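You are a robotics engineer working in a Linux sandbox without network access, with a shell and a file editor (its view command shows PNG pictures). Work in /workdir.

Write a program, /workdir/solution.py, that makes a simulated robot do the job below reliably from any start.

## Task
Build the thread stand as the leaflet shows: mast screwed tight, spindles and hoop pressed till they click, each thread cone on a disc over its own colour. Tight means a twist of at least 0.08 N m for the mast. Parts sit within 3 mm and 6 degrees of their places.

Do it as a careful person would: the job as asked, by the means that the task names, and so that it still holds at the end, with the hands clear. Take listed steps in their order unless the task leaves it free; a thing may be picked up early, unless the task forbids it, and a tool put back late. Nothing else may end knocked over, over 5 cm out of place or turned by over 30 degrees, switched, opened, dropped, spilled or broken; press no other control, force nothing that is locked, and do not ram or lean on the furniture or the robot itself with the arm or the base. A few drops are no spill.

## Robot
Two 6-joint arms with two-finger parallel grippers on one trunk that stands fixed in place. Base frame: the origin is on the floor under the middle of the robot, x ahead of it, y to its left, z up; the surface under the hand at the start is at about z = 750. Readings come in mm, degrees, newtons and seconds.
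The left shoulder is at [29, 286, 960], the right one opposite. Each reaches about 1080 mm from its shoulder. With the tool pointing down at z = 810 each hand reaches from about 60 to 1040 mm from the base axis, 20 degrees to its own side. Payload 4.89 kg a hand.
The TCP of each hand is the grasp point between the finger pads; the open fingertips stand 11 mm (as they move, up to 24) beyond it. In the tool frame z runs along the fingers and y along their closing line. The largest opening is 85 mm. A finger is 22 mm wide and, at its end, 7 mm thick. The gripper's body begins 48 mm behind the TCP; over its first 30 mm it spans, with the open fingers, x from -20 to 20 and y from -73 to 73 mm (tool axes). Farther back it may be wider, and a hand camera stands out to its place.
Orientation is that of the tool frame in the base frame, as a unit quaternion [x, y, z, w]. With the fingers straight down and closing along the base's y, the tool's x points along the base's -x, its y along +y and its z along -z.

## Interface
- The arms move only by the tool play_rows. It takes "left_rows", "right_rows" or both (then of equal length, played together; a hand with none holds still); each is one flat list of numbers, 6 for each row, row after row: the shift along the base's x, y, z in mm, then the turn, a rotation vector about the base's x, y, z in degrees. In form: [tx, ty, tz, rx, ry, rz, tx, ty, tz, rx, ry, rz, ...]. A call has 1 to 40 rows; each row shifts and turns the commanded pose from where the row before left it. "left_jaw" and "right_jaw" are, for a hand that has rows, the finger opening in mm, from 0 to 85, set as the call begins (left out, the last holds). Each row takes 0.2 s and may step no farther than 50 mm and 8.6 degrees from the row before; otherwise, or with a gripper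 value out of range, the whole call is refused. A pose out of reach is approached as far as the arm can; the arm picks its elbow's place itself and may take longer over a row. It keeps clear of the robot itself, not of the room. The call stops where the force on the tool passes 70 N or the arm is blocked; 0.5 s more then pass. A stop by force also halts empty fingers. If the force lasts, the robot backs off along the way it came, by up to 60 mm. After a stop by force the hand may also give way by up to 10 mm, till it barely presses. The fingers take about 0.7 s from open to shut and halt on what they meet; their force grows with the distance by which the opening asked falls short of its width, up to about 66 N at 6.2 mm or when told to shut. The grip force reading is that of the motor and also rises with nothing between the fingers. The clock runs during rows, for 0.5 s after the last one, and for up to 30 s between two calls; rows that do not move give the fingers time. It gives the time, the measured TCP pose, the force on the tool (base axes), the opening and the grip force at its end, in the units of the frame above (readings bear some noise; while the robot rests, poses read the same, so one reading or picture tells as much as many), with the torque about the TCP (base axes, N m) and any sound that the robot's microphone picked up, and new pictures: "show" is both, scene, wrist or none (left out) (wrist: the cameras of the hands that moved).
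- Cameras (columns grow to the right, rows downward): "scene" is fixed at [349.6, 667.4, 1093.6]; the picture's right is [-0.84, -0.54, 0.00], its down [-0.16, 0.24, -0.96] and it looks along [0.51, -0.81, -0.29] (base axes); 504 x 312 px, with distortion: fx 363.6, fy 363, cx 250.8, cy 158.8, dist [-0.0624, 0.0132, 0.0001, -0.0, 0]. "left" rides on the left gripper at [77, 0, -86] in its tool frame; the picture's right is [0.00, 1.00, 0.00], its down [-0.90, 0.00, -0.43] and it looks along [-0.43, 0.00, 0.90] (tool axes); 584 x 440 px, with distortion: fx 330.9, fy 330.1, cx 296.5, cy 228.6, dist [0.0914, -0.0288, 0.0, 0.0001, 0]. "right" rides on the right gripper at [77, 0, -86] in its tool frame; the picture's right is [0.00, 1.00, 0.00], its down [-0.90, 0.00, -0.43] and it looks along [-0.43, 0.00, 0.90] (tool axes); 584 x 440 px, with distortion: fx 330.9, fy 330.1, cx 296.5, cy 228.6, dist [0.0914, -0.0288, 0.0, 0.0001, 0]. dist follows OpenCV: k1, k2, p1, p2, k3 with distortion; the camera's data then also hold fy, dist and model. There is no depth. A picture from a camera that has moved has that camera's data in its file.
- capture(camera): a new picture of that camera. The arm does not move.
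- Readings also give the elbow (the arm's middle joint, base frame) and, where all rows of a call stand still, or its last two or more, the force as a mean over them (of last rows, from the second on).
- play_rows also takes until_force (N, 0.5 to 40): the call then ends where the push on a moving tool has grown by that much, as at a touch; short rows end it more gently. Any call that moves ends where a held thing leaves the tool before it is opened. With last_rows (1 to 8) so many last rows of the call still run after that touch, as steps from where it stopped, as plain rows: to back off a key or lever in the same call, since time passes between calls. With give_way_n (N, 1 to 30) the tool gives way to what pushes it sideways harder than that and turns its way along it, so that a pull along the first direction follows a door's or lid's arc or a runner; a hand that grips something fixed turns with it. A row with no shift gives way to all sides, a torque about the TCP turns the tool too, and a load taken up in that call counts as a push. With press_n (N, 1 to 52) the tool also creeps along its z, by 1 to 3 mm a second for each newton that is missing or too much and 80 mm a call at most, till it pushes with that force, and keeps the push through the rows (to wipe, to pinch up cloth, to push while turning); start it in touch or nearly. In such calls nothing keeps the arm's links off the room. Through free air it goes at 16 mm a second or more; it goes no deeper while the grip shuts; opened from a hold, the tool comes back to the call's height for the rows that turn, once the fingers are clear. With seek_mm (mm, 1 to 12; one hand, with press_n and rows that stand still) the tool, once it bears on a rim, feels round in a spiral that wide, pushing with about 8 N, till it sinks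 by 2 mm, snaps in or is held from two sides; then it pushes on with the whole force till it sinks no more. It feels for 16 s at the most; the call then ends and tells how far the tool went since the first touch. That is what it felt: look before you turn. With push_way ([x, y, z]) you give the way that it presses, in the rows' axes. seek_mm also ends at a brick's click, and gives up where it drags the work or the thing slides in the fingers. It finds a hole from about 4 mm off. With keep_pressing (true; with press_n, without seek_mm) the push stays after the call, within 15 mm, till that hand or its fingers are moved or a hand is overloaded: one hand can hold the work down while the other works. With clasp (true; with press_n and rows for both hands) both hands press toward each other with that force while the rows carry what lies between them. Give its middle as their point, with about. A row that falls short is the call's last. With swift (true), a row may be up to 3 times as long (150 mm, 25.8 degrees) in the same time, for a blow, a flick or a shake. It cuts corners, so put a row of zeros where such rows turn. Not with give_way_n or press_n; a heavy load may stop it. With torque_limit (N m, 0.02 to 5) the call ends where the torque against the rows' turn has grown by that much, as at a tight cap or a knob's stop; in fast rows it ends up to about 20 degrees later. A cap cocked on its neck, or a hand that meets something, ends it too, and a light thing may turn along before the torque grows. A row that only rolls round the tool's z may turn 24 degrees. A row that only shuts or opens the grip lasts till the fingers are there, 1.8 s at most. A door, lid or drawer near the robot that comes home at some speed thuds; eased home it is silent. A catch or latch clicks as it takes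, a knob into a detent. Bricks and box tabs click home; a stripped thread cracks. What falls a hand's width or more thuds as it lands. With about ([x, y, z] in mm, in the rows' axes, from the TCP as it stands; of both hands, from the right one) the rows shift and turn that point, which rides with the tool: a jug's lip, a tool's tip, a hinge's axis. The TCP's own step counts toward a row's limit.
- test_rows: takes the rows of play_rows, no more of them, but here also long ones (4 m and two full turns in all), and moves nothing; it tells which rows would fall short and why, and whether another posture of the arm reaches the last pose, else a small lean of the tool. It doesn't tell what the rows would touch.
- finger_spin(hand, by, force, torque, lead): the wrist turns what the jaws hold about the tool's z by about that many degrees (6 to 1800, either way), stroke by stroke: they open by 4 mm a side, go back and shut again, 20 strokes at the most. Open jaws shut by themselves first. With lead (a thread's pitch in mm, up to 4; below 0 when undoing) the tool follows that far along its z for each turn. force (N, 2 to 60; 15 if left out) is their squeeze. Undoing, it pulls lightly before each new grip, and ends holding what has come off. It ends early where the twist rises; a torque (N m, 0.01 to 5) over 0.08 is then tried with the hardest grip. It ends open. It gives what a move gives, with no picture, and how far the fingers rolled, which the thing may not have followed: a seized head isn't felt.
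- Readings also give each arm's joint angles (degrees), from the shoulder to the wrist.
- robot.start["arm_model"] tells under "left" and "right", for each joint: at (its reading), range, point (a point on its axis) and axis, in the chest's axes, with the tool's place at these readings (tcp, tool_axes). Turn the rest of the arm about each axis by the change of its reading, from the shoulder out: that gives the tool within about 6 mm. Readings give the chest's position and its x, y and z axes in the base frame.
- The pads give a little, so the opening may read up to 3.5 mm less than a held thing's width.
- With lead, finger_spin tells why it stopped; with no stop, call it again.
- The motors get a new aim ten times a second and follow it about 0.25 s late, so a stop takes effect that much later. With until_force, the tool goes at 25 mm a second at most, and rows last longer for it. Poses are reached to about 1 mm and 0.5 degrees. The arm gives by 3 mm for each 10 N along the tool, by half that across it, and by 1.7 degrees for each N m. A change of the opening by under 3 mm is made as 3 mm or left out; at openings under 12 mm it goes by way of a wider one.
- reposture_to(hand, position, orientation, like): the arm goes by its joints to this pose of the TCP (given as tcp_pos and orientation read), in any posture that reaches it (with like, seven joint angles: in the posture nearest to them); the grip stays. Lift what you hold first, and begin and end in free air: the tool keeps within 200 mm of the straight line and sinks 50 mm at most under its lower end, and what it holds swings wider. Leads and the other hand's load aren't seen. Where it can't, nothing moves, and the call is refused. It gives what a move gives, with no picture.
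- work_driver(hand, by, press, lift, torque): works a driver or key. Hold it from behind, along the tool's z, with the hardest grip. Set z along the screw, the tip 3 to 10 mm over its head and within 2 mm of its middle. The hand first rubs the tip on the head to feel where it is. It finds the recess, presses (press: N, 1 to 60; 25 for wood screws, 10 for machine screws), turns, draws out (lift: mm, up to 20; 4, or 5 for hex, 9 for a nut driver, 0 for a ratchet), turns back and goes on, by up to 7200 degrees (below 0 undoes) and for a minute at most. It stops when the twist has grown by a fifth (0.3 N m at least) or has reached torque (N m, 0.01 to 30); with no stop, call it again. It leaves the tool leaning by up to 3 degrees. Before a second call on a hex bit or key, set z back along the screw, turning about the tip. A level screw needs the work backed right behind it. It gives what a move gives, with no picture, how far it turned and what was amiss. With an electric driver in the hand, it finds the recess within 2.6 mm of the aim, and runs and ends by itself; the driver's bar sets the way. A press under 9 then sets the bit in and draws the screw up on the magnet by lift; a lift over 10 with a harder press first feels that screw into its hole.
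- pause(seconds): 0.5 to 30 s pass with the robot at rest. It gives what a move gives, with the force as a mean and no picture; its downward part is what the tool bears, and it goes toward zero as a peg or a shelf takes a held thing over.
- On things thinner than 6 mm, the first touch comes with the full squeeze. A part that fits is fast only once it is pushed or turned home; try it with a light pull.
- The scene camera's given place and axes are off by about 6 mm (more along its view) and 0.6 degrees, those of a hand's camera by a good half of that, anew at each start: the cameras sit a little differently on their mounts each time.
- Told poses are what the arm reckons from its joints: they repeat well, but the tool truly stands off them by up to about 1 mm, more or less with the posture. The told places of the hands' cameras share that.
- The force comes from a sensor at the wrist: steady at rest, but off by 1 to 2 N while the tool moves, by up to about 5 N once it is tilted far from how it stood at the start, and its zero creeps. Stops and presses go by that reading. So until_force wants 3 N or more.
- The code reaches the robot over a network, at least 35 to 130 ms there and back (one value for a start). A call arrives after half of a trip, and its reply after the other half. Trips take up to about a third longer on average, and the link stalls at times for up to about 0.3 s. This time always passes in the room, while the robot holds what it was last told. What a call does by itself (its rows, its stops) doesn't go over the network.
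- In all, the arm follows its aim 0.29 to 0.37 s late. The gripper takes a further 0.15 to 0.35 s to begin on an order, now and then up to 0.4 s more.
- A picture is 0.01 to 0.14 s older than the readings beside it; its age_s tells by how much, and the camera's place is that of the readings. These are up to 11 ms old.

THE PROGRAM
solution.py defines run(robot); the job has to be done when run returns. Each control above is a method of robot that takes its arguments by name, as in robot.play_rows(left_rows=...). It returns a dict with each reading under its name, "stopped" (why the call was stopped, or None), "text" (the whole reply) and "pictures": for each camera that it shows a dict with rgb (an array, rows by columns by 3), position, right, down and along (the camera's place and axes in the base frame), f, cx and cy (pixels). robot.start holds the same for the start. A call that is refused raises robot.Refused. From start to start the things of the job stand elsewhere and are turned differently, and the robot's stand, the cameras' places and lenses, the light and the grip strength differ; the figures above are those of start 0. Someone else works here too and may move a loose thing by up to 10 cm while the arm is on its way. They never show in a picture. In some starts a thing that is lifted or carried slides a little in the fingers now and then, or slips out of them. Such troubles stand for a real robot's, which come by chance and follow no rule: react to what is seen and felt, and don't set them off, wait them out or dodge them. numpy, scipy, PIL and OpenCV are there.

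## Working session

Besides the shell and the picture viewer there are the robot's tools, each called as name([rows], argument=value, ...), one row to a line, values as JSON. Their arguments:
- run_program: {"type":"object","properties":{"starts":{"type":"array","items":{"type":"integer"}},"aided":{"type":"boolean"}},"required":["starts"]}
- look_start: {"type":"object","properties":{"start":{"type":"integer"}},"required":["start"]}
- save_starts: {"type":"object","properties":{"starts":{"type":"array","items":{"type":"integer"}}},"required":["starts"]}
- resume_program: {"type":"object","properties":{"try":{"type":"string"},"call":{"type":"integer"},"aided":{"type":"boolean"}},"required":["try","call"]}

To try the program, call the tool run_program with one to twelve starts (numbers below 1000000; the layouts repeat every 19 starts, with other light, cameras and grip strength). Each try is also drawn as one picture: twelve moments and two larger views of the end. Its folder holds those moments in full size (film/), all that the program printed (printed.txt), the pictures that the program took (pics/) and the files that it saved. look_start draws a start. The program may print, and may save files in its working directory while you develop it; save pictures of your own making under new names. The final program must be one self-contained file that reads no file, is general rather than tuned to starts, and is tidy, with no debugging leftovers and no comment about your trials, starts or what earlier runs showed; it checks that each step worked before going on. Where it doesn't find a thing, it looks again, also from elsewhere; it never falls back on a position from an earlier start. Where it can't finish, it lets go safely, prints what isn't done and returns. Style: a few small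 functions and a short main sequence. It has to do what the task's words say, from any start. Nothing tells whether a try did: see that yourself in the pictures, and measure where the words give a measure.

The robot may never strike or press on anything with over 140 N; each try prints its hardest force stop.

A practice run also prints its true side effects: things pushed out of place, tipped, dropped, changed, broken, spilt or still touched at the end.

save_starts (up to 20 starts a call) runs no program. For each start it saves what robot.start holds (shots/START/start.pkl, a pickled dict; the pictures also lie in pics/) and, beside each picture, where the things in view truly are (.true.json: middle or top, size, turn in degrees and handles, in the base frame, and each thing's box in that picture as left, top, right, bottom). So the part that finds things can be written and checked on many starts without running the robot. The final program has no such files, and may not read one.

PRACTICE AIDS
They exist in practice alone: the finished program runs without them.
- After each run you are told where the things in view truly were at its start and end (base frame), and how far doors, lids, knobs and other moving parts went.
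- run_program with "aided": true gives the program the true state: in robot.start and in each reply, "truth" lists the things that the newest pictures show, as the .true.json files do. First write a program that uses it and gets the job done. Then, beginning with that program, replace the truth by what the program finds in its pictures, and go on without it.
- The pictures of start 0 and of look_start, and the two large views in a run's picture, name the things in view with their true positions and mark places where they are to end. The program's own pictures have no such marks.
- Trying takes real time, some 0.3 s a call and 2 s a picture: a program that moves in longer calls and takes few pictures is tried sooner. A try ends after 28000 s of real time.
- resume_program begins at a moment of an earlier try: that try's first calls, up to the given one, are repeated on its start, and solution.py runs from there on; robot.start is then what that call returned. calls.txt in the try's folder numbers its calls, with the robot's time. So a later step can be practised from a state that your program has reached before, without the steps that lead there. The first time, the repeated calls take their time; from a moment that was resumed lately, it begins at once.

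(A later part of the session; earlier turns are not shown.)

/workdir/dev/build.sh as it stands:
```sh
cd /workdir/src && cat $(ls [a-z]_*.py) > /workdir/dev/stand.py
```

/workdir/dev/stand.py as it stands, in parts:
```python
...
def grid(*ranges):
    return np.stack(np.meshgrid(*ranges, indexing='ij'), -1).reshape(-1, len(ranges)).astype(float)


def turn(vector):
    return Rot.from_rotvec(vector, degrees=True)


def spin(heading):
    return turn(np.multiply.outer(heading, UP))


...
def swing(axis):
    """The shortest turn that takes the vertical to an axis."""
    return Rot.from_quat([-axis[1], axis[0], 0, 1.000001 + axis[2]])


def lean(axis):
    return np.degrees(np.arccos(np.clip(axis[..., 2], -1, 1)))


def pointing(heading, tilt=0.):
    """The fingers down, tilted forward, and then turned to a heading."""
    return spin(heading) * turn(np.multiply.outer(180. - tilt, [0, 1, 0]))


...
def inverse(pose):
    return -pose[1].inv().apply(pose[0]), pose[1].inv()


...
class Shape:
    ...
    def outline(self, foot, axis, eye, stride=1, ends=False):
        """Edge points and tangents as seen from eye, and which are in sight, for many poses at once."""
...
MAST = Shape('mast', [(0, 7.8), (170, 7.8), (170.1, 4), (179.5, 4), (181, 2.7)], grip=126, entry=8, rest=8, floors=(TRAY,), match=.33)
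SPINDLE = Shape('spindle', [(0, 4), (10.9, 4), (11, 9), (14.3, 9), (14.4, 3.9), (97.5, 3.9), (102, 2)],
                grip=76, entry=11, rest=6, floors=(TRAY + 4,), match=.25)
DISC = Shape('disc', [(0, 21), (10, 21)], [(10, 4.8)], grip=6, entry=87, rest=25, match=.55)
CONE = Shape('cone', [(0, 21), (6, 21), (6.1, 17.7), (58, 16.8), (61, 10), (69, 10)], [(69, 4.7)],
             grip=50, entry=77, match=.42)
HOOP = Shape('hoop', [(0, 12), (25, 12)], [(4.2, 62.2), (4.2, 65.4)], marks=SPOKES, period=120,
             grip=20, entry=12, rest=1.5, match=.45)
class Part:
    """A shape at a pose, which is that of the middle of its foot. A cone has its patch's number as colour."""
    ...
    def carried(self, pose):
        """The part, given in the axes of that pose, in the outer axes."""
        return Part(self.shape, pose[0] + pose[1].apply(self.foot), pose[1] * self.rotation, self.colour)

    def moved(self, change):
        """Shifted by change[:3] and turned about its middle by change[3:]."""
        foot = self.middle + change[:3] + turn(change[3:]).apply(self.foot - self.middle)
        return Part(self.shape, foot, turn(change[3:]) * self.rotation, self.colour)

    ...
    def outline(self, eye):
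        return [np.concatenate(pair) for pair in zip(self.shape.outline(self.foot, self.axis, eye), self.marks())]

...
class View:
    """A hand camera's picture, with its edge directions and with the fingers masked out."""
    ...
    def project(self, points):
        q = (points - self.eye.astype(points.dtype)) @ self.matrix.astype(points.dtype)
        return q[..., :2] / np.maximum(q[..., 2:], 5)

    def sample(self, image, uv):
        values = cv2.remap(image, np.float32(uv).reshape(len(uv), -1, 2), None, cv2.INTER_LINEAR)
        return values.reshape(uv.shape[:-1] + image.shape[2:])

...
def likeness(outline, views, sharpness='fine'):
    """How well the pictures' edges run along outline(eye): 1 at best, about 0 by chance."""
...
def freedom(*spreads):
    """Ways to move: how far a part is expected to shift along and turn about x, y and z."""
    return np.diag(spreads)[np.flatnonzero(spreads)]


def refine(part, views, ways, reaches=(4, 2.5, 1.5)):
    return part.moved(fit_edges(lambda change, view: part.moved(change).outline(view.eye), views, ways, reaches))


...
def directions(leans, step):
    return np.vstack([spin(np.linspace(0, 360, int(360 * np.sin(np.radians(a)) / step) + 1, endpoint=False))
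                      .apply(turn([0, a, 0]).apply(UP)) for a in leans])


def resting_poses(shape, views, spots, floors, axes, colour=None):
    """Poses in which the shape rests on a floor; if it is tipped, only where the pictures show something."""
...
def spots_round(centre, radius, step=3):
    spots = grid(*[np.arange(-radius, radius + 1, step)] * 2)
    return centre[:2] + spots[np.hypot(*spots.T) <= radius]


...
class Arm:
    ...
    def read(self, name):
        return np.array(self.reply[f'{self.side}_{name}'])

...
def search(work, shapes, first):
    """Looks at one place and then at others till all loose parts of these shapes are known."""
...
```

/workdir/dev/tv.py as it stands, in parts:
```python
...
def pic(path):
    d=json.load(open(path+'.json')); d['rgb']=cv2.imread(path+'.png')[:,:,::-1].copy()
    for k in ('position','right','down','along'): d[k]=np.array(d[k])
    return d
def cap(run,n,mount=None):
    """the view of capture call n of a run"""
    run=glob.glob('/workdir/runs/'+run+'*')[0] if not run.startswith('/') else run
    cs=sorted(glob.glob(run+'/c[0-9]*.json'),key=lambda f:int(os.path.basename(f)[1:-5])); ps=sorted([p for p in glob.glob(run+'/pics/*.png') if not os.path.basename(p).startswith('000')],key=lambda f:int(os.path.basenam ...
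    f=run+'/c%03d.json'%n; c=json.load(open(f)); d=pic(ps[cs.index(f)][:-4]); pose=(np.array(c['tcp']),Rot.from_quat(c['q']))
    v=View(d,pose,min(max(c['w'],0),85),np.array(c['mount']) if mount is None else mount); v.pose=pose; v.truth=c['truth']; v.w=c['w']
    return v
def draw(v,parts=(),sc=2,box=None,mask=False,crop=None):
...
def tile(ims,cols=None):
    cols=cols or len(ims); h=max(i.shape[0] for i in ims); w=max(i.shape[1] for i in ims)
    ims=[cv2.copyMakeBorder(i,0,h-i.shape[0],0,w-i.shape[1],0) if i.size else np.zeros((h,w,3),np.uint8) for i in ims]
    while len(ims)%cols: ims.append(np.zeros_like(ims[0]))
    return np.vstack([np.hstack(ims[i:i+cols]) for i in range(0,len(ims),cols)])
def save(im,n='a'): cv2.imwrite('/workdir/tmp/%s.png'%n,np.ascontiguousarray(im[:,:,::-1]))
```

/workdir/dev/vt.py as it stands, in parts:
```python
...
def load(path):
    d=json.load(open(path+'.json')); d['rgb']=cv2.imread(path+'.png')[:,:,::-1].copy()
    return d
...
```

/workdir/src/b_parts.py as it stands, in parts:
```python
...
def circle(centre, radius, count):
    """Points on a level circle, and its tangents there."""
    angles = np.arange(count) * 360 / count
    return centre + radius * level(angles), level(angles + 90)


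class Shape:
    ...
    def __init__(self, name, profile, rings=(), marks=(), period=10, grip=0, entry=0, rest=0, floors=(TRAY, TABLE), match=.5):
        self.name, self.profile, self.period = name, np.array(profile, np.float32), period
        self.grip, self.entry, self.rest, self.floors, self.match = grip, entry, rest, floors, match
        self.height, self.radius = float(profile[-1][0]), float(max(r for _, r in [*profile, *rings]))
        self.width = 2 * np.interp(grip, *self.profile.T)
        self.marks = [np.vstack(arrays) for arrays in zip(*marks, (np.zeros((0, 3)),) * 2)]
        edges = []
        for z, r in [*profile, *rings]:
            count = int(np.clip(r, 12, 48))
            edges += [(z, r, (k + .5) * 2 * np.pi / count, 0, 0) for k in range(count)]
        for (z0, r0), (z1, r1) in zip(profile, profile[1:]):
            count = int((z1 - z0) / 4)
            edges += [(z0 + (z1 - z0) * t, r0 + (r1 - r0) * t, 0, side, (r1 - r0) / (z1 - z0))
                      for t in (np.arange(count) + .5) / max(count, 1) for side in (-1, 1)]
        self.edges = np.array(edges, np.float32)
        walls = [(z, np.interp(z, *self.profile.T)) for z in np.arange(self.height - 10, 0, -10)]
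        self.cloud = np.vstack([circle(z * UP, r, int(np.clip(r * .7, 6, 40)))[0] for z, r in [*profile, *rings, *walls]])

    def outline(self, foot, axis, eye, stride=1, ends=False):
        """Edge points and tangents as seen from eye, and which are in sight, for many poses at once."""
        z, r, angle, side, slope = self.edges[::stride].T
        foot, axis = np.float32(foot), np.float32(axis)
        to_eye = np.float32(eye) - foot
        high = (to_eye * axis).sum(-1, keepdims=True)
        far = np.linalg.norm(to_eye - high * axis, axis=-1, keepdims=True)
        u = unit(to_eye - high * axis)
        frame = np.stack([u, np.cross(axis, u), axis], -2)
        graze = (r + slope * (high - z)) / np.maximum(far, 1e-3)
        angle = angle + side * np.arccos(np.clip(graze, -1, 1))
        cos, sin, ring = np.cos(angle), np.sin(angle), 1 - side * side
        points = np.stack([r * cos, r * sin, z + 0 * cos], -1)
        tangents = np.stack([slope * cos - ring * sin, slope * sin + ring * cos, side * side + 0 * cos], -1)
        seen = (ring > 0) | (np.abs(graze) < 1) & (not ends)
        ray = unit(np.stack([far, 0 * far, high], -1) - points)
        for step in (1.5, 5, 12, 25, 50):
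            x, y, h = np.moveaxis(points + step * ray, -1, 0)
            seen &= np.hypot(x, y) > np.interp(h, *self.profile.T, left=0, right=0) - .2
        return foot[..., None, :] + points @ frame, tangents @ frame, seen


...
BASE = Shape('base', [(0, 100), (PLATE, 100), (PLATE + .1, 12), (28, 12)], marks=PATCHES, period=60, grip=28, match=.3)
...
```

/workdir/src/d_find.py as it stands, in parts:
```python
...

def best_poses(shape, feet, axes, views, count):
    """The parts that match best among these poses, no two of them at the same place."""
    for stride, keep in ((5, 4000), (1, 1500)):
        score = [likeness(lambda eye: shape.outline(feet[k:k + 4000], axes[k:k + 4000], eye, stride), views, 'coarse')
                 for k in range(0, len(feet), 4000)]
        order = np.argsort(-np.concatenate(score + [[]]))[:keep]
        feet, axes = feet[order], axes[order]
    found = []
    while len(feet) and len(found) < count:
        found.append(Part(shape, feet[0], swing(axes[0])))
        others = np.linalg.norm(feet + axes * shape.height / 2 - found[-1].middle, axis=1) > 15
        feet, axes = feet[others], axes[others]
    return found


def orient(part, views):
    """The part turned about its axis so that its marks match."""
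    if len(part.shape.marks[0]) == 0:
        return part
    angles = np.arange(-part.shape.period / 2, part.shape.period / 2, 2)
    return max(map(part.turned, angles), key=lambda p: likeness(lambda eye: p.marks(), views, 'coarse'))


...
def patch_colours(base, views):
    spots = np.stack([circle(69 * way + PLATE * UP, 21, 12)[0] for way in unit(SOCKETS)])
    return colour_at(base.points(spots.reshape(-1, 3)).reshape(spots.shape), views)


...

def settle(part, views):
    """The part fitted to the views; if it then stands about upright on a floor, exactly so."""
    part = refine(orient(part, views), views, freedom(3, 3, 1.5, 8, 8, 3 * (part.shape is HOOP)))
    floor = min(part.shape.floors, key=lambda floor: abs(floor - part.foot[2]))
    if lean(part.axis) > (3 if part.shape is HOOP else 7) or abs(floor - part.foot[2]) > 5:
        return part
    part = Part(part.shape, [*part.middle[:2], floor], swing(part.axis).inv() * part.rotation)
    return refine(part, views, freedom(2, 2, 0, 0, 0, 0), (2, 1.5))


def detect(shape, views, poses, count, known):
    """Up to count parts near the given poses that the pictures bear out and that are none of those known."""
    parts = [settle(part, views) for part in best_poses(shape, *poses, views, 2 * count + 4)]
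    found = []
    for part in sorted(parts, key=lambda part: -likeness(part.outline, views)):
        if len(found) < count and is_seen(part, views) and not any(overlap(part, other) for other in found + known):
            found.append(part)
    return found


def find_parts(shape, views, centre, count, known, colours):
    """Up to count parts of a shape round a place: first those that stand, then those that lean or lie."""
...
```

View /workdir/tmp/a.png

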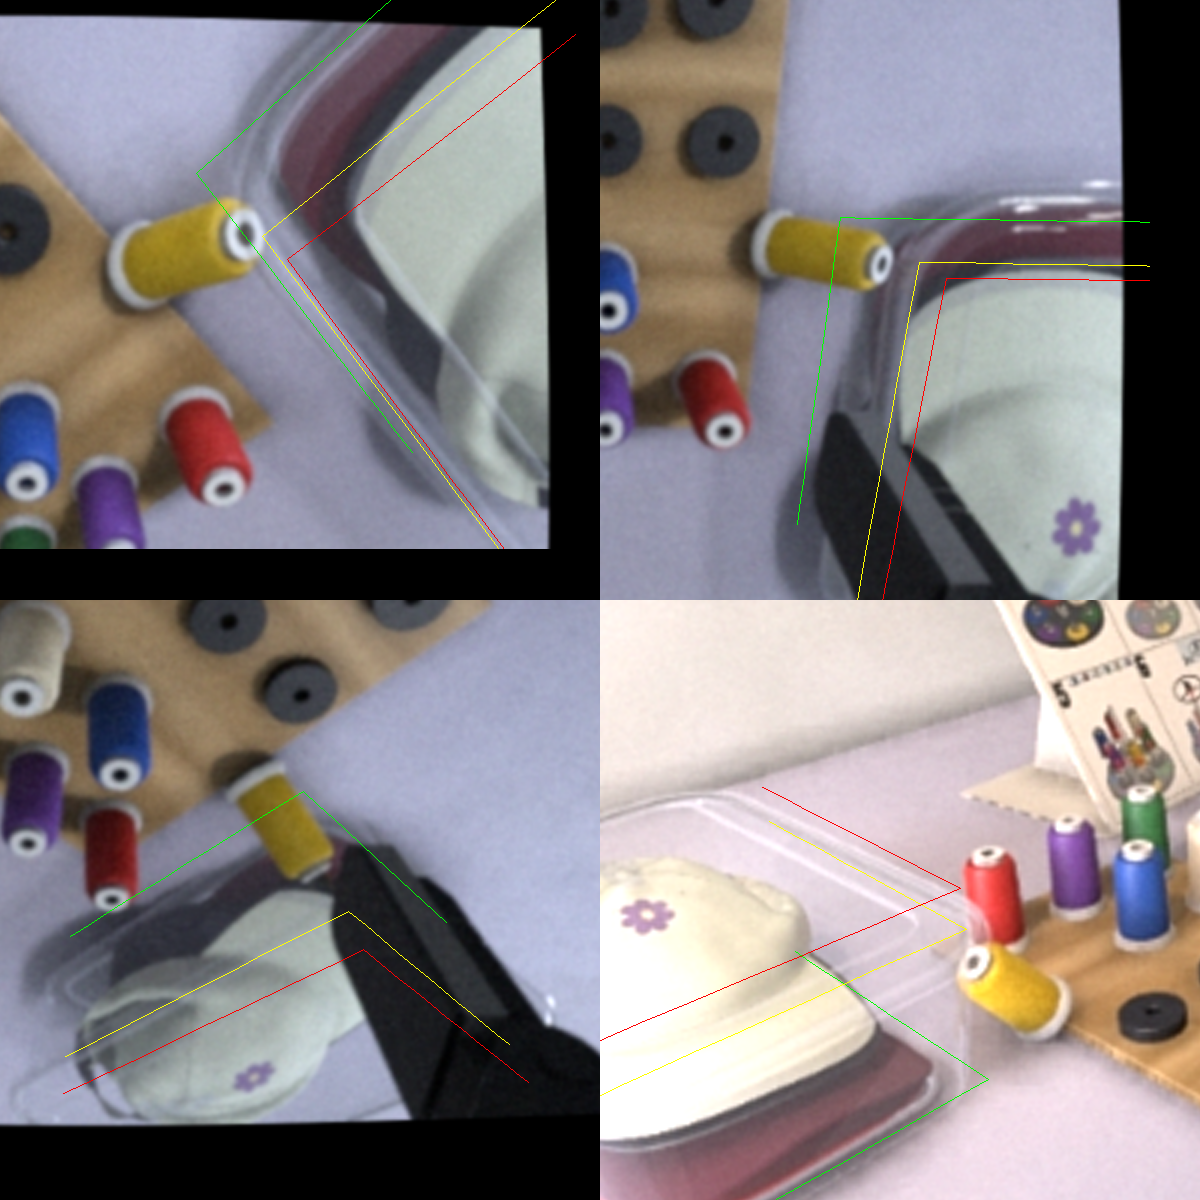

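```bash
cd /workdir; cat > tmp/x.py <<'E'
from tv import *
import re
seen={}
for f in sorted(glob.glob('/workdir/runs/01[01234]*/log.txt')):
    s=int(f.split('start')[1].split('/')[0]); T=open(f).read()
    b=re.search(r'calibrate base\[(.*?)\]',T); h=re.search(r' hoop\[(.*?)\] l(\d+)',T); m=re.search(r' mast\[(.*?)\]',T)
    if b and h:
        b=np.array(b.group(1).split(),float); H=np.array(h.group(1).split(),float)
        way=max(b[0]-29-np.sqrt(800**2-(b[1]-y)**2) for y in(286,-286)); way=max(way,0)
        gap=min(np.hypot(*(b[:2]-[t,0]-H[:2])) for t in np.linspace(0,way,20))-165.4
        seen[s%19]='base %s hoop %s l%s way %.0f gap %.0f'%(b[:2].round(),H.round(),h.group(2),way,gap)
for l in range(19):
    d=pic('/workdir/shots/%d/pics/000_left'%l); v=View(d,(np.array([0,0,3000.]),pointing(0)),85,np.zeros(6))
    T=json.load(open('/workdir/shots/%d/pics/000_scene.true.json'%l))['things']; b=[t['centre'] for t in T if 'base' in t['name']][0]
    xs=np.arange(250,700,2.); P=np.stack([np.c_[xs,np.full(len(xs),y),np.full(len(xs),750)] for y in np.arange(b[1]-20,b[1]+40,10)]); uv=v.project(P)
    c=v.sample(v.image,uv).mean(0); ok=v.sample(v.free,uv).min(0)>.9; g=np.linalg.norm(np.diff(c,axis=0),axis=1)*(ok[1:]&ok[:-1])*(xs[1:]<b[0]-130)
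    k=np.flatnonzero(g>6); print(l,b[:2],'edge',xs[k[-1]] if len(k) else '<%d'%xs[ok].min() if ok.any() else None,seen.get(l,''))
E
dev/py tmp/x.py
```

```text
0 [826.0, -34.0] edge 548.0 base [825. -35.] hoop [ 660. -341.  758.] l0 way 63 gap 157
1 [718.0, 33.0] edge <662 base [717.  32.] hoop [ 543. -333.  758.] l0 way 0 gap 239
2 [719.0, -100.0] edge <614 base [ 719. -101.] hoop [ 537. -401.  758.] l0 way 0 gap 186
3 [814.0, -95.0] edge 550.0 base [815. -95.] hoop [ 649. -355.  758.] l0 way 83 gap 108
4 [753.0, 63.0] edge <544 base [753.  63.] hoop [ 570. -185.  758.] l0 way 4 gap 140
5 [725.0, -41.0] edge <578 base [725. -41.] hoop [ 633. -371.  758.] l7 way 0 gap 178
6 [827.0, 61.0] edge 550.0 base [829.  60.] hoop [ 620. -180.  758.] l0 way 78 gap 107
7 [787.0, 30.0] edge 504.0 base [785.  32.] hoop [ 567. -148.  758.] l0 way 22 gap 102
8 [647.0, -36.0] edge None base [647. -38.] hoop [ 537. -365.  758.] l0 way 0 gap 180
9 [866.0, 20.0] edge 596.0 base [865.  20.] hoop [ 690. -234.  758.] l0 way 97 gap 101
10 [878.0, 10.0] edge 586.0 
11 [770.0, 20.0] edge 508.0 base [769.  18.] hoop [ 606. -327.  757.] l4 way 0 gap 217
12 [631.0, 12.0] edge 456.0 
13 [835.0, -102.0] edge 554.0 base [ 836. -102.] hoop [ 650. -301.  758.] l0 way 108 gap 49
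14 [887.0, -83.0] edge 596.0 
15 [773.0, 76.0] edge 606.0 
16 [879.0, 15.0] edge None 
17 [772.0, -83.0] edge None 
18 [818.0, 71.0] edge None 
```

```bash
cd /workdir; cat > dev/m7.py <<'E'
from tv import *
import re,copy,pickle
SH={'mast':MAST,'spindle':SPINDLE,'disc':DISC,'cone':CONE,'hoop':HOOP}
def riding(v):
    w=copy.copy(v); p,R=v.pose; w.eye=R.inv().apply(v.eye-p); w.matrix=R.as_matrix().T@v.matrix; return w
def carries():
    out=[]
    for f in sorted(glob.glob('/workdir/runs/01[34]*/log.txt')):
        run=f.split('/')[-2]; L=open(f).read().split('\n'); n=None; cur=None
        for l in L:
            m=re.search(r'#(\d+) picture',l)
            if m: n=int(m.group(1))
            m=re.match(r'recheck ([a-z]+)\d?\[(.*?)\] l(\d+) h(-?\d+)',l)
            if m: cur=dict(run=run,name=m.group(1),foot=np.array(m.group(2).split(),float),lean=int(m.group(3)),h=float(m.group(4)),n0=n,pics=[])
            if l.startswith('check_load') and cur is not None:
                cur['pics'].append(n)
                if len(cur['pics'])==1 and cur['lean']==0: out.append(cur)
    return out
def load_of(c):
    j=json.load(open('/workdir/runs/%s/c%03d.json'%(c['run'],c['n0']))); pose=np.array(j['tcp']),Rot.from_quat(j['q'])
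    h=Part(SH[c['name']],c['foot'],spin(c['h'])).carried(inverse(pose)); return h.moved(np.r_[0,-h.middle[1],0,0,0,0])
if __name__=='__main__':
    from collections import Counter
    print(Counter((c['name'],len(c['pics'])) for c in carries()))
E
dev/py dev/m7.py; cat > dev/m8.py <<'E'
from m7 import *
def hyp(load,slides,angles):
    g=grid(slides,angles); R=turn(np.outer(g[:,1],[0,1,0])); pad=np.array([0,0,10.]) if load.shape is not DISC else load.middle
    return g,pad+R.apply(load.foot-pad-np.outer(g[:,0],load.axis)),R.apply(load.axis)
res={}
for c in carries():
    if len(c['pics'])<2 or c['name'] not in sys.argv[1:]: continue
    load=load_of(c); V=[riding(cap(c['run'],n)) for n in c['pics'][:2]]
    g,F,A=hyp(load,np.arange(-4,45,1.),np.arange(-16,16.1,.5)); near=(np.abs(g[:,0])<2.6)&(np.abs(g[:,1])<1.6)
    S_={e:[likeness(lambda eye:load.shape.outline(F,A,eye,ends=e),[v]) for v in V] for e in(True,False)}
    res[c['run'],c['n0'],c['name']]=(g,near,S_)
pickle.dump(res,open('/workdir/tmp/r_%s.pkl'%sys.argv[1],'wb'))
for name in sys.argv[1:]:
  for lab,f in dict(ends2=lambda S:sum(S[True])/2,all2=lambda S:sum(S[False])/2,mix2=lambda S:(sum(S[True])+sum(S[False]))/4,mixmin=lambda S:np.minimum(S[True][0]+S[False][0],S[True][1]+S[False][1])/2,mix1=lambda S:(S[True][1]+S[False][1])/2).items():
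    o=[(f(S)[near].max()-f(S)[~near].max(),f(S)[near].max(),g[np.argmax(f(S))],k) for k,(g,near,S) in res.items() if k[2]==name]
    print(name,lab,'n',len(o),'near min/med %.2f %.2f'%(min(x[1] for x in o),np.median([x[1] for x in o])),'bad',[(x[3][0][-2:],x[3][1],round(float(x[0]),2),x[2].tolist()) for x in o if x[0]<0][:7],sum(x[0]<0 for x in o))
E
(dev/py dev/m8.py mast spindle > tmp/o1 & dev/py dev/m8.py cone disc hoop > tmp/o2; wait); cat tmp/o1 tmp/o2 | cut -c1-330
```

```text
Counter({('spindle', 2): 31, ('disc', 2): 20, ('mast', 1): 7, ('spindle', 1): 7, ('disc', 1): 7, ('mast', 2): 7, ('cone', 1): 6, ('hoop', 1): 1, ('cone', 2): 1})
mast ends2 n 7 near min/med 0.07 0.25 bad [('39', 39, -0.07, [2.0, 4.5]), ('40', 48, -0.01, [1.0, 2.0]), ('42', 50, -0.04, [1.0, 2.0]), ('43', 48, -0.08, [8.0, -16.0]), ('47', 50, -0.07, [4.0, 10.0]), ('51', 48, -0.0, [1.0, 2.0])] 6
mast all2 n 7 near min/med 0.19 0.44 bad [('39', 39, -0.05, [16.0, -4.0]), ('40', 48, -0.01, [19.0, -2.5]), ('42', 50, -0.01, [1.0, 2.0]), ('43', 48, -0.04, [17.0, -4.0])] 4
mast mix2 n 7 near min/med 0.12 0.34 bad [('39', 39, -0.05, [16.0, -4.0]), ('40', 48, -0.0, [1.0, 2.0]), ('42', 50, -0.03, [1.0, 2.0]), ('43', 48, -0.06, [9.0, -15.0])] 4
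mast mixmin n 7 near min/med 0.11 0.27 bad [('39', 39, -0.05, [16.0, -4.0]), ('40', 48, -0.0, [1.0, 2.0]), ('42', 50, -0.02, [1.0, 2.0]), ('43', 48, -0.07, [8.0, -15.5]), ('47', 50, -0.04, [2.0, 4.0])] 5
mast mix1 n 7 near min/med 0.14 0.30 bad [('39', 39, -0.05, [16.0, -4.0]), ('40', 48, -0.02, [1.0, 2.0]), ('42', 50, -0.02, [1.0, 2.0]), ('43', 48, -0.05, [9.0, -15.5]), ('47', 50, -0.07, [3.0, 6.5]), ('51', 48, -0.01, [1.0, 2.0])] 6
spindle ends2 n 31 near min/med 0.14 0.33 bad [('39', 61, -0.15, [-1.0, 16.0]), ('39', 78, -0.08, [44.0, 0.5]), ('39', 117, -0.07, [4.0, 12.5]), ('39', 134, -0.1, [44.0, 0.5]), ('39', 151, -0.01, [44.0, 0.5]), ('41', 91, -0.03, [3.0, 15.5]), ('43', 92, -0.11, [40.0, 2.0])] 13
spindle all2 n 31 near min/med 0.15 0.32 bad [('39', 61, -0.11, [-1.0, 15.5]), ('39', 78, -0.06, [44.0, 0.5]), ('39', 117, -0.02, [4.0, 12.5]), ('39', 134, -0.09, [44.0, 0.5]), ('39', 151, -0.02, [44.0, 1.0]), ('43', 92, -0.07, [40.0, 2.0]), ('43', 115, -0.01, [-1.0, 16.0])] 12
spindle mix2 n 31 near min/med 0.14 0.33 bad [('39', 61, -0.13, [-1.0, 16.0]), ('39', 78, -0.07, [44.0, 0.5]), ('39', 117, -0.05, [4.0, 12.5]), ('39', 134, -0.09, [44.0, 0.5]), ('39', 151, -0.02, [44.0, 0.5]), ('41', 91, -0.0, [3.0, 15.5]), ('43', 92, -0.09, [40.0, 2.0])] 13
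spindle mixmin n 31 near min/med 0.07 0.25 bad [('39', 61, -0.1, [4.0, 13.5]), ('39', 78, -0.24, [44.0, 0.0]), ('39', 100, -0.04, [4.0, 14.0]), ('39', 117, -0.05, [4.0, 14.5]), ('39', 134, -0.05, [3.0, 13.5]), ('42', 94, -0.01, [4.0, 14.0]), ('43', 92, -0.06, [40.0, 1.5])] 13
spindle mix1 n 31 near min/med 0.08 0.36 bad [('39', 61, -0.29, [-1.0, 15.0]), ('39', 78, -0.28, [44.0, -1.0]), ('39', 117, -0.17, [3.0, 12.5]), ('39', 134, -0.15, [2.0, 11.5]), ('39', 151, -0.05, [-1.0, 13.5]), ('41', 70, -0.05, [3.0, 12.0]), ('41', 91, -0.09, [41.0, -1.0])] 20
cone ends2 n 1 near min/med 0.46 0.46 bad [] 0
cone all2 n 1 near min/med 0.47 0.47 bad [] 0
cone mix2 n 1 near min/med 0.47 0.47 bad [] 0
cone mixmin n 1 near min/med 0.37 0.37 bad [] 0
cone mix1 n 1 near min/med 0.58 0.58 bad [] 0
disc ends2 n 20 near min/med 0.42 0.48 bad [('39', 169, -0.0, [1.0, 2.0]), ('39', 183, -0.04, [0.0, 3.0]), ('39', 203, -0.04, [0.0, 3.0]), ('39', 217, -0.04, [0.0, 3.5]), ('39', 231, -0.0, [0.0, 3.5]), ('39', 245, -0.01, [-1.0, 2.5]), ('41', 205, -0.02, [-1.0, 2.5])] 15
disc all2 n 20 near min/med 0.42 0.48 bad [('39', 169, -0.0, [1.0, 2.0]), ('39', 183, -0.04, [0.0, 3.0]), ('39', 203, -0.04, [0.0, 3.0]), ('39', 217, -0.04, [0.0, 3.5]), ('39', 231, -0.0, [0.0, 3.5]), ('39', 245, -0.01, [-1.0, 2.5]), ('41', 205, -0.02, [-1.0, 2.5])] 15
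disc mix2 n 20 near min/med 0.42 0.48 bad [('39', 169, -0.0, [1.0, 2.0]), ('39', 183, -0.04, [0.0, 3.0]), ('39', 203, -0.04, [0.0, 3.0]), ('39', 217, -0.04, [0.0, 3.5]), ('39', 231, -0.0, [0.0, 3.5]), ('39', 245, -0.01, [-1.0, 2.5]), ('41', 205, -0.02, [-1.0, 2.5])] 15
disc mixmin n 20 near min/med 0.37 0.45 bad [('39', 183, -0.04, [0.0, 3.0]), ('39', 203, -0.06, [0.0, 3.0]), ('39', 217, -0.06, [0.0, 3.5]), ('39', 231, -0.09, [0.0, 3.0]), ('41', 191, -0.02, [-1.0, 3.5]), ('41', 205, -0.03, [-1.0, 3.0]), ('41', 233, -0.0, [0.0, 2.0])] 12
disc mix1 n 20 near min/med 0.37 0.48 bad [('39', 169, -0.01, [1.0, 2.5]), ('39', 183, -0.05, [0.0, 3.5]), ('39', 203, -0.06, [0.0, 3.0]), ('39', 217, -0.06, [0.0, 3.5]), ('39', 231, -0.0, [-1.0, 2.0]), ('39', 245, -0.05, [-1.0, 2.5]), ('41', 191, -0.02, [-1.0, 3.5])] 16Traceback (most recent call last):
  File "/workdir/dev/m8.py", line 16, in <module>
    print(name,lab,'n',len(o),'near min/med %.2f %.2f'%(min(x[1] for x in o),np.median([x[1] for x in o])),'bad',[(x[3][0][-2:],x[3][1],round(float(x[0]),2),x[2].tolist()) for x in o if x[0]<0][:7],sum(x[0]<0 for x in o))
                                                        ~~~^^^^^^^^^^^^^^^^^
ValueError: min() iterable argument is empty
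```

```bash
cd /workdir; cat > tmp/x.py <<'E'
from m7 import *
ims=[]
for c in carries():
    if (c['run'][-2:],c['n0']) in [('39',61),('39',78),('43',92),('41',91),('39',39),('43',48)]:
        load=load_of(c)
        for n in c['pics'][1:2]:
            v=riding(cap(c['run'],n)); ims.append(draw(v,[load],3,mask=True,crop=(250,170,345,440)))
save(tile(ims,6))
E
dev/py tmp/x.py
```

```text
(no output)
```

View /workdir/tmp/a.png

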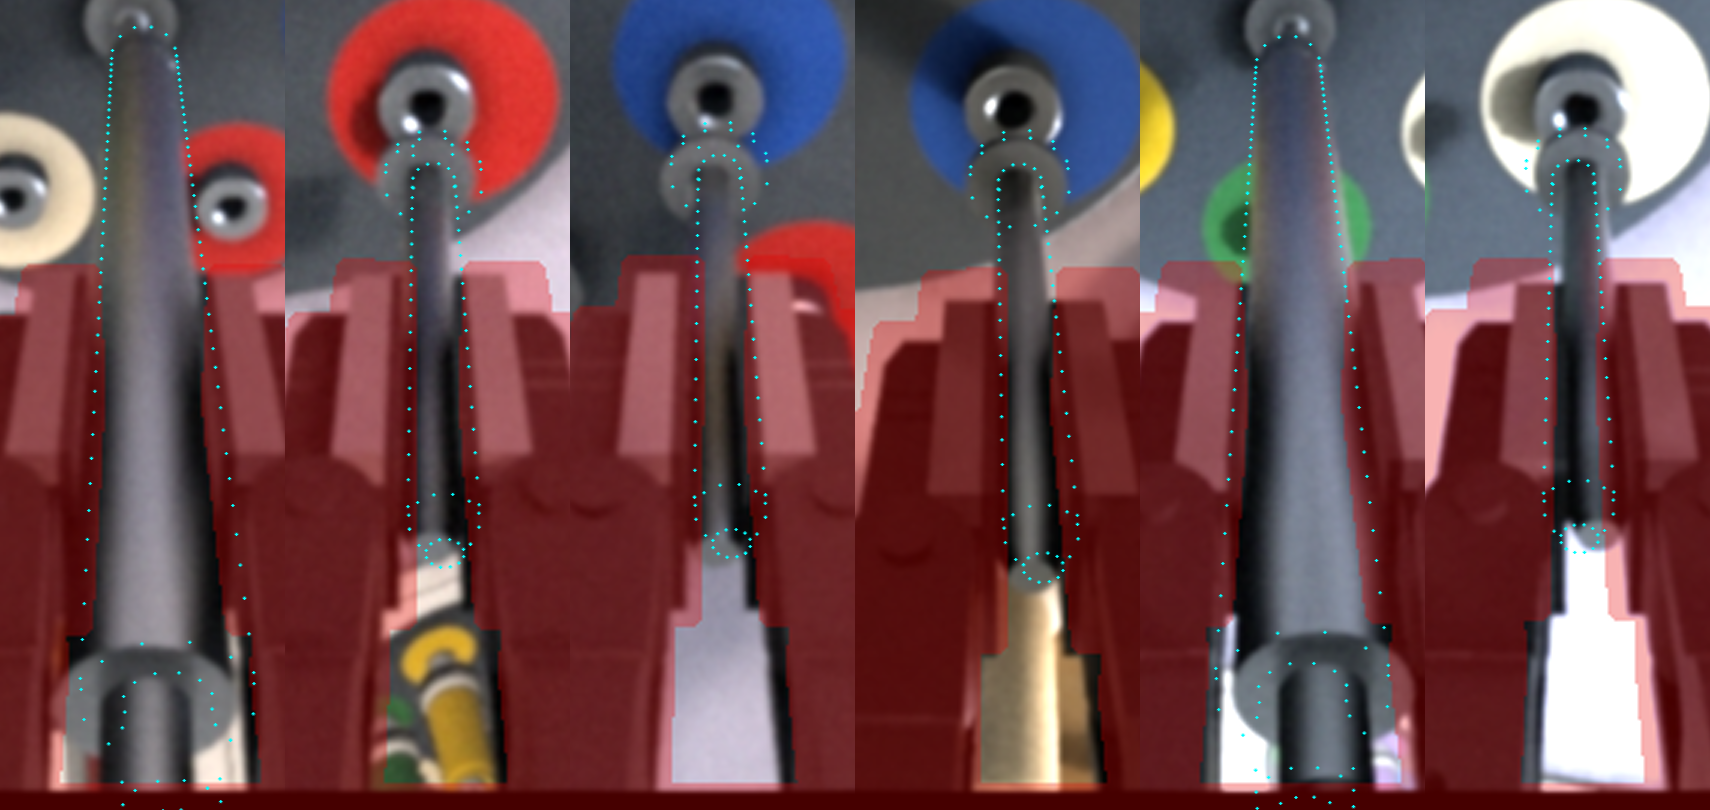

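```bash
cd /workdir; cat > dev/m8.py <<'E'
from m7 import *
def hyp(load,g):
    R=turn(np.outer(g[:,1],[0,1,0])); pad=np.array([0,0,10.]) if load.shape is not DISC else load.middle
    return pad+R.apply(load.foot-pad-np.outer(g[:,0],load.axis))+np.outer(g[:,2],[0,1,0]),R.apply(load.axis)
res={}
for c in carries():
    if len(c['pics'])<2 or c['name'] not in sys.argv[1:]: continue
    load=load_of(c); V=[riding(cap(c['run'],n)) for n in c['pics'][:2]]
    g=grid(np.arange(-3,min(45,load.shape.height-load.shape.grip+4),1.),np.arange(-14,14.1,.5),np.arange(-1.5,1.6,.5)); F,A=hyp(load,g)
    S_={e:[np.concatenate([likeness(lambda eye:load.shape.outline(F[k:k+4000],A[k:k+4000],eye,ends=e),[v]) for k in range(0,len(g),4000)]) for v in V] for e in(True,False)}
    res[c['run'],c['n0'],c['name']]=(g,np.linalg.norm((F-load.foot)[:,:1],axis=1)<2.5,S_)
pickle.dump(res,open('/workdir/tmp/r_%s.pkl'%sys.argv[1],'wb'))
E
cat > dev/m9.py <<'E'
import pickle,sys,numpy as np
res={}
for n in sys.argv[1:]: res.update(pickle.load(open('/workdir/tmp/r_%s.pkl'%n,'rb')))
for name in sorted({k[2] for k in res}):
  for lab,f in dict(ends2=lambda S:sum(S[True])/2,all2=lambda S:sum(S[False])/2,mixmin=lambda S:np.minimum(S[True][0]+S[False][0],S[True][1]+S[False][1])/2,lift=lambda S:(S[True][0]+S[False][0])/2).items():
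    o=[]
    for k,(g,near,S) in res.items():
        if k[2]==name: near=near&(np.abs(g[:,0])<3.1); s=f(S); o.append((s[near].max()-s[~near].max(),s[near].max(),g[np.argmax(s)],k))
    print(name,lab,'n',len(o),'near min/med %.2f %.2f'%(min(x[1] for x in o),np.median([x[1] for x in o])),'bad',sum(x[0]<0 for x in o),[(x[3][0][-2:],x[3][1],round(float(x[0]),2),*x[2].tolist()) for x in o if x[0]<0][:6])
E
(dev/py dev/m8.py spindle & dev/py dev/m8.py mast cone disc; wait); dev/py dev/m9.py spindle mast| sed "s/'//g; s/, / /g" | cut -c1-260
```

```text
cone ends2 n 1 near min/med 0.48 0.48 bad 0 []
cone all2 n 1 near min/med 0.51 0.51 bad 0 []
cone mixmin n 1 near min/med 0.46 0.46 bad 0 []
cone lift n 1 near min/med 0.57 0.57 bad 0 []
disc ends2 n 20 near min/med 0.44 0.54 bad 0 []
disc all2 n 20 near min/med 0.43 0.53 bad 0 []
disc mixmin n 20 near min/med 0.41 0.51 bad 0 []
disc lift n 20 near min/med 0.47 0.58 bad 0 []
mast ends2 n 7 near min/med 0.31 0.54 bad 3 [(42 50 -0.0 1.0 2.0 -0.5) (47 50 -0.1 4.0 9.0 1.5) (51 48 -0.01 1.0 2.0 -0.5)]
mast all2 n 7 near min/med 0.48 0.55 bad 1 [(47 50 -0.02 2.0 3.0 1.0)]
mast mixmin n 7 near min/med 0.35 0.49 bad 4 [(39 39 -0.0 1.0 2.5 -1.5) (42 50 -0.0 1.0 2.0 -0.5) (47 50 -0.04 3.0 6.0 1.0) (51 48 -0.02 1.0 2.0 -0.5)]
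mast lift n 7 near min/med 0.35 0.56 bad 2 [(42 50 -0.03 1.0 2.0 0.0) (47 50 -0.06 2.0 3.0 1.0)]
spindle ends2 n 31 near min/med 0.29 0.42 bad 2 [(39 78 -0.02 3.0 12.0 -0.5) (39 117 -0.0 4.0 12.5 -0.5)]
spindle all2 n 31 near min/med 0.30 0.41 bad 0 []
spindle mixmin n 31 near min/med 0.24 0.38 bad 3 [(39 78 -0.03 3.0 12.0 0.0) (41 91 -0.01 19.0 -6.5 1.5) (42 94 -0.0 4.0 14.0 0.0)]
spindle lift n 31 near min/med 0.36 0.48 bad 0 []
```

```bash
cd /workdir; mkdir -p old; cp -r src old/src_014; python3 - <<'E'
import re
def sub(f,a,b):
    s=open('src/'+f).read(); assert s.count(a)==1,(f,a,s.count(a)); open('src/'+f,'w').write(s.replace(a,b))
sub('b_parts.py',"            count = int(np.clip(r, 12, 48))\n","            count = int(np.clip(r, 16, 48))\n")
sub('b_parts.py',"""        self.edges = np.array(edges, np.float32)
""","""        self.edges = np.array(edges, np.float32)
        low, side = self.edges[:, 0] < self.height / 2, self.edges[:, 3]
        self.sections = [low & (side == 0), ~low & (side == 0), side < 0, side > 0]
""")
sub('b_parts.py',"stride=1, ends=False):","pick=slice(None)):")
sub('b_parts.py',"self.edges[::stride].T","self.edges[pick].T")
sub('b_parts.py',"(ring > 0) | (np.abs(graze) < 1) & (not ends)","(ring > 0) | (np.abs(graze) < 1)")
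s=open('src/d_find.py').read()
a=s.index('def best_poses'); b=s.index('def orient')
s=s[:a]+'''def scores(shape, feet, axes, views, pick=slice(None), sharpness='coarse'):
    """The likeness of the picked edges of a shape at each of many poses."""
    return np.concatenate([likeness(lambda eye: shape.outline(feet[k:k + 4000], axes[k:k + 4000], eye, pick), views, sharpness)
                           for k in range(0, len(feet), 4000)] + [[]])


def section_scores(shape, feet, axes, views, sharpness='fine'):
    """The likeness of foot, top, left side and right side."""
    return np.array([scores(shape, feet, axes, views, section, sharpness) for section in shape.sections])


def best_poses(shape, feet, axes, views, count):
    """The parts that match best among these poses, no two of them at the same place."""
    for stride, keep in ((5, 4000), (1, 1500)):
        order = np.argsort(-scores(shape, feet, axes, views, slice(None, None, stride)))[:keep]
        feet, axes = feet[order], axes[order]
    found = []
    while len(feet) and len(found) < count:
        found.append(Part(shape, feet[0], swing(axes[0])))
        others = np.linalg.norm(feet + axes * shape.height / 2 - found[-1].middle, axis=1) > 15
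        feet, axes = feet[others], axes[others]
    return found


'''+s[b:]
a=s.index('def settle'); b=s.index('def detect')
s=s[:a]+'''def settle(part, views):
    """The part fitted to the views: upright on a floor, unless it matches clearly better when tipped."""
    part = orient(part, views)
    ways = freedom(3, 3, 1.5, 8, 8, 3 * (part.shape is HOOP))
    starts = [part] if part.shape not in (DISC, HOOP) else [part.moved(np.r_[0, 0, 0, way]) for way in circle(0, 8, 3)[0]]
    tipped = max((refine(start, views, ways) for start in starts), key=lambda p: likeness(p.outline, views))
    floor = min(part.shape.floors, key=lambda floor: abs(floor - tipped.foot[2]))
    upright = Part(part.shape, [*tipped.middle[:2], floor], swing(tipped.axis).inv() * tipped.rotation)
    upright = refine(upright, views, freedom(2, 2, 0, 0, 0, 0), (2, 1.5))
    is_tipped = lean(tipped.axis) > 3 or abs(floor - tipped.foot[2]) > 5
    return tipped if is_tipped and likeness(tipped.outline, views) > likeness(upright.outline, views) + .04 else upright


'''+s[b:]
open('src/d_find.py','w').write(s)
E
sh dev/build.sh; cat > dev/t3.py <<'E'
from tv import *
import re
def surveys(pat):
    for f in sorted(glob.glob('/workdir/runs/%s/log.txt'%pat)):
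        run=f.split('/')[-2]; N=[]; done=set()
        for l in open(f):
            m=re.search(r'#(\d+) picture',l)
            if m: N.append(int(m.group(1)))
            m=re.match(r'calibrate base\[(.*?)\] l0 h(-?\d+)',l)
            if m: base=Part(BASE,np.array(m.group(1).split(),float),spin(float(m.group(2)))); cal=N[-4:]
            m=re.match(r'find_parts (disc|mast)',l)
            if m and m.group(1) not in done: done.add(m.group(1)); yield run,m.group(1),N[-3:],base,cal
def err(p,V):
    T=[t for v in V for t in v.truth if p.shape.name in t['name'].split()[-1]]
    if not T: return np.zeros(3),0
    t=min(T,key=lambda t:np.linalg.norm(t['centre']-p.middle)); return p.middle-t['centre'],t['tilt']
if __name__=='__main__':
  for run,kind,N,base,cal in list(surveys('01[034]*'))[int(sys.argv[1])::2]:
    V=[cap(run,n) for n in N]; col=patch_colours(base,[cap(run,n,V[0].picture is None or None) for n in cal]); known=[]; t=time.time(); out=''
    for sh,n in ((DISC,6),(CONE,6)) if kind=='disc' else ((MAST,1),(SPINDLE,6),(HOOP,1)):
        if sh.name not in sys.argv[2:]: continue
        F=find_parts(sh,V,base.foot+[-60,235 if kind=='disc' else -225,0],n,known,col); known+=F
        out+=' %s %d m%.2f'%(sh.name,len(F),min([likeness(p.outline,V) for p in F]+[1]))
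        for p in F:
            e,tl=err(p,V)
            if (np.linalg.norm(e)>2.5 and not 45<np.linalg.norm(e)<65) or lean(p.axis)>1 or tl>2: out+=' [e%s l%.0f true%d m%.2f]'%(e.round(1),lean(p.axis),tl,likeness(p.outline,V))
    if out: print(run[4:],int(run[9:])%19,out,'%.0fs'%(time.time()-t))
E
(dev/py dev/t3.py 0 disc hoop mast > tmp/o1 2>&1 & dev/py dev/t3.py 1 disc hoop mast > tmp/o2 2>&1; wait); cat tmp/o1 tmp/o2 | cut -c1-200
```

```text
start19 0  disc 6 m0.83 7s
start22 3  disc 6 m0.79 7s
start25 6  disc 6 m0.82 7s
start27 8  disc 6 m0.71 7s
start28 9  disc 6 m0.81 7s
start30 11  disc 6 m0.83 6s
start39 1  disc 6 m0.82 7s
start40 2  disc 6 m0.82 7s
start41 3  disc 6 m0.77 7s
start42 4  disc 6 m0.78 [e[ 1.   2.9 -1.9] l7 true15 m0.78] 6s
start43 5  disc 6 m0.71 [e[ 2.2 -1.5  0. ] l0 true0 m0.79] [e[ 3.8  1.3 -5. ] l0 true15 m0.71] 7s
start45 7  disc 6 m0.78 6s
start47 9  disc 6 m0.76 7s
start51 13  disc 6 m0.74 7s
start19 0  mast 1 m0.44 hoop 1 m0.78 7s
start22 3  mast 1 m0.48 hoop 1 m0.69 7s
start25 6  mast 1 m0.45 hoop 1 m0.71 8s
start27 8  mast 1 m0.45 hoop 1 m0.68 7s
start28 9  mast 1 m0.42 hoop 1 m0.75 7s
start30 11  mast 1 m0.47 hoop 1 m0.75 [e[0. 0. 0.] l8 true0 m0.75] 7s
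start39 1  mast 1 m0.50 hoop 1 m0.71 [e[0. 0. 0.] l7 true0 m0.71] 7s
start40 2  mast 1 m0.45 hoop 1 m0.69 7s
start41 3  mast 1 m0.43 hoop 1 m0.72 7s
start42 4  mast 1 m0.47 hoop 1 m0.80 6s
start43 5  mast 1 m0.40 hoop 1 m0.71 [e[0. 0. 0.] l9 true0 m0.71] 7s
start45 7  mast 1 m0.40 hoop 1 m0.67 7s
start47 9  mast 1 m0.41 hoop 1 m0.74 7s
start51 13  mast 1 m0.43 hoop 1 m0.74 6s
```

```bash
cd /workdir; cat > tmp/x.py <<'E'
from t3 import *
ims=[]
for run,kind,N,base,cal in surveys('014_start4[23]'):
    if kind!='disc': continue
    V=[cap(run,n) for n in N]
    T={tuple(t['centre']):t for v in V for t in v.truth if 'disc' in t['name']}
    t=[t for t in T.values() if t['tilt']>5][0]; print(t)
    c=np.array(t['centre'],float); ax=np.vstack([UP,directions((8,16,24),8)])
    F,A=resting_poses(DISC,V,spots_round(c,8,1.5),(TABLE,TRAY),ax)
    p=best_poses(DISC,F,A,V,1)[0]; q=refine(p,V,freedom(3,3,1.5,8,8,0))
    for r in (p,q,settle(p,V)): print(r.middle-c,r.axis,lean(r.axis),likeness(r.outline,V),likeness(r.outline,V,'coarse'))
    ims+=[draw(v,[q],5,box=30) for v in V]
save(tile(ims,6))
E
dev/py tmp/x.py
```

```text
{'name': 'cone disc', 'centre': [605.0, 411.0, 760.0], 'size': [42.0, 42.0, 10.0], 'yaw': -95.0, 'tilt': 15, 'foot_top_z': [749.0, 771.0]}
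[1.  2.5 0.6] [0.03 0.27 0.96] 15.999991947607352 0.8418118196947986 0.6508326672773592
[1.04 1.95 0.81] [-0.    0.28  0.96] 16.474535161296455 0.8379590468241669 0.6554584485877153
[1.15 1.81 0.96] [-0.04  0.29  0.95] 17.262462862283805 0.8406820451511419 0.6544763189112812
{'name': 'cone disc', 'centre': [628.0, 311.0, 760.0], 'size': [42.0, 42.0, 10.0], 'yaw': -24.0, 'tilt': 15, 'foot_top_z': [748.0, 772.0]}
[2.5 1.  0.6] [0.03 0.27 0.96] 15.999991947607352 0.8062001488303803 0.6555696347974835
[3.05 0.27 0.56] [0.01 0.29 0.96] 17.005367280008457 0.8183391924308193 0.6645644587823358
[3.05 0.2  0.7 ] [-0.    0.29  0.96] 17.155571807250716 0.819581967533303 0.6648500132388361
```

View /workdir/tmp/a.png

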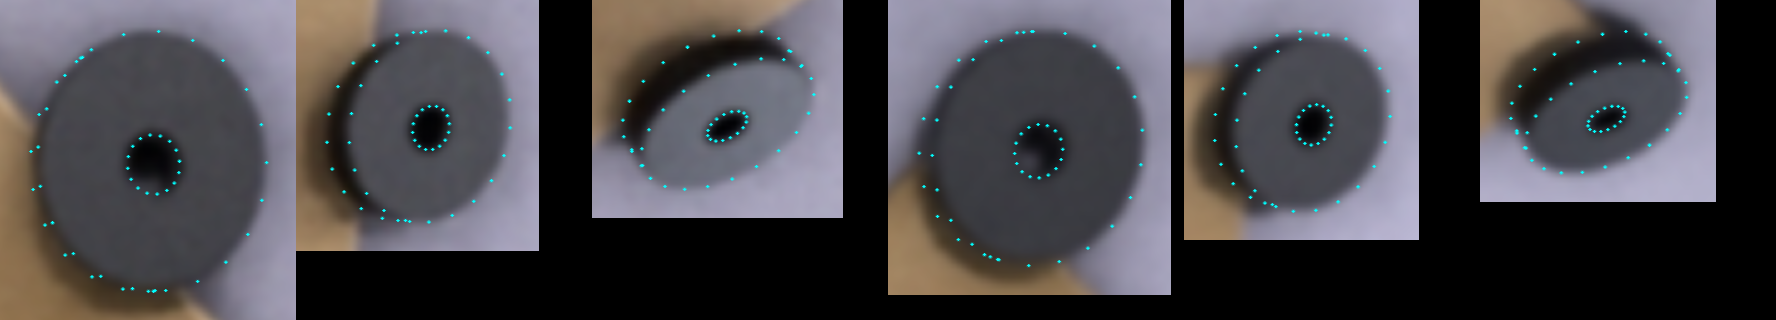

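```bash
cd /workdir; dev/lg 013_start28 'plan mast' 16 170 | cut -c1-170; cat > tmp/x.py <<'E'
from m7 import *
c=[c for c in carries() if c['run'].endswith('28')][0]; print(c)
load=load_of(c)
save(tile([draw(riding(cap(c['run'],n)),[load],1.5,crop=(150,80,440,440)) for n in [c['n0']]+c['pics']]))
E
dev/py tmp/x.py
```

```text
plan mast[ 934.4 -199.8 758.0] l0 h0 -> right held [ 18.1 0.0 141.2] t8 
 #46 t127 l rows=17 [ 499.9 420.0 1079.6] h-0 l0 F [ 0.8 -0.7 0.1] Mz 0.01 w 84.8 0.1 
 #47 t132 r rows=21 jaw=31.6 [ 922.9 -198.8 969.9] h-7 l8 F [-0.5 0.5 -0.5] Mz 0.0 w 31.7 0.0 
 #48 picture
recheck mast[ 934.3 -199.9 758.0] l0 h0 d[-0.1 -0.0] m0.58 
 #49 t133 r rows=3 [ 924.0 -198.4 962.0] h-7 l8 F [-0.5 0.6 -0.5] Mz 0.01 w 31.7 0.0 
 #50 t137 r until_force=5 rows=16 [ 932.1 -199.4 900.2] h-8 l8 F [ 0.0 0.0 -0.4] Mz 0.0 w 31.7 0.0 
 #51 picture
recheck mast[ 933.7 -199.5 758.0] l0 h0 d[-0.6 0.3] m0.53 
 #52 t140 r rows=6 jaw=0.0 [ 932.1 -199.4 900.0] h-8 l8 F [-0.5 0.4 -0.7] Mz 0.0 w 15.6 65.3 
 #53 t141 r rows=5 [ 932.1 -199.5 950.0] h-8 l8 F [-0.5 0.4 -1.7] Mz -0.02 w 15.6 65.4 
 #54 t146 r rows=17 [735.6 17.0 949.1] h-4 l8 F [-0.5 0.4 -1.1] Mz 0.01 w 16.1 66.2 
 #55 picture
check_load [ 21.9 0.3 143.8] ax[-9.3 -0.1] mast[734.6 17.2 803.6] l1 h4 m0.14 
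check_base True base[734.4 17.2 749.4] l0 h33 err[-0.6 1.2 -0.6] m0.83 
hover rest [732.8 17.4 930.8] 
{'run': '013_start28', 'name': 'mast', 'foot': array([ 933.7, -199.5,  758. ]), 'lean': 0, 'h': 0.0, 'n0': 51, 'pics': [55]}
```

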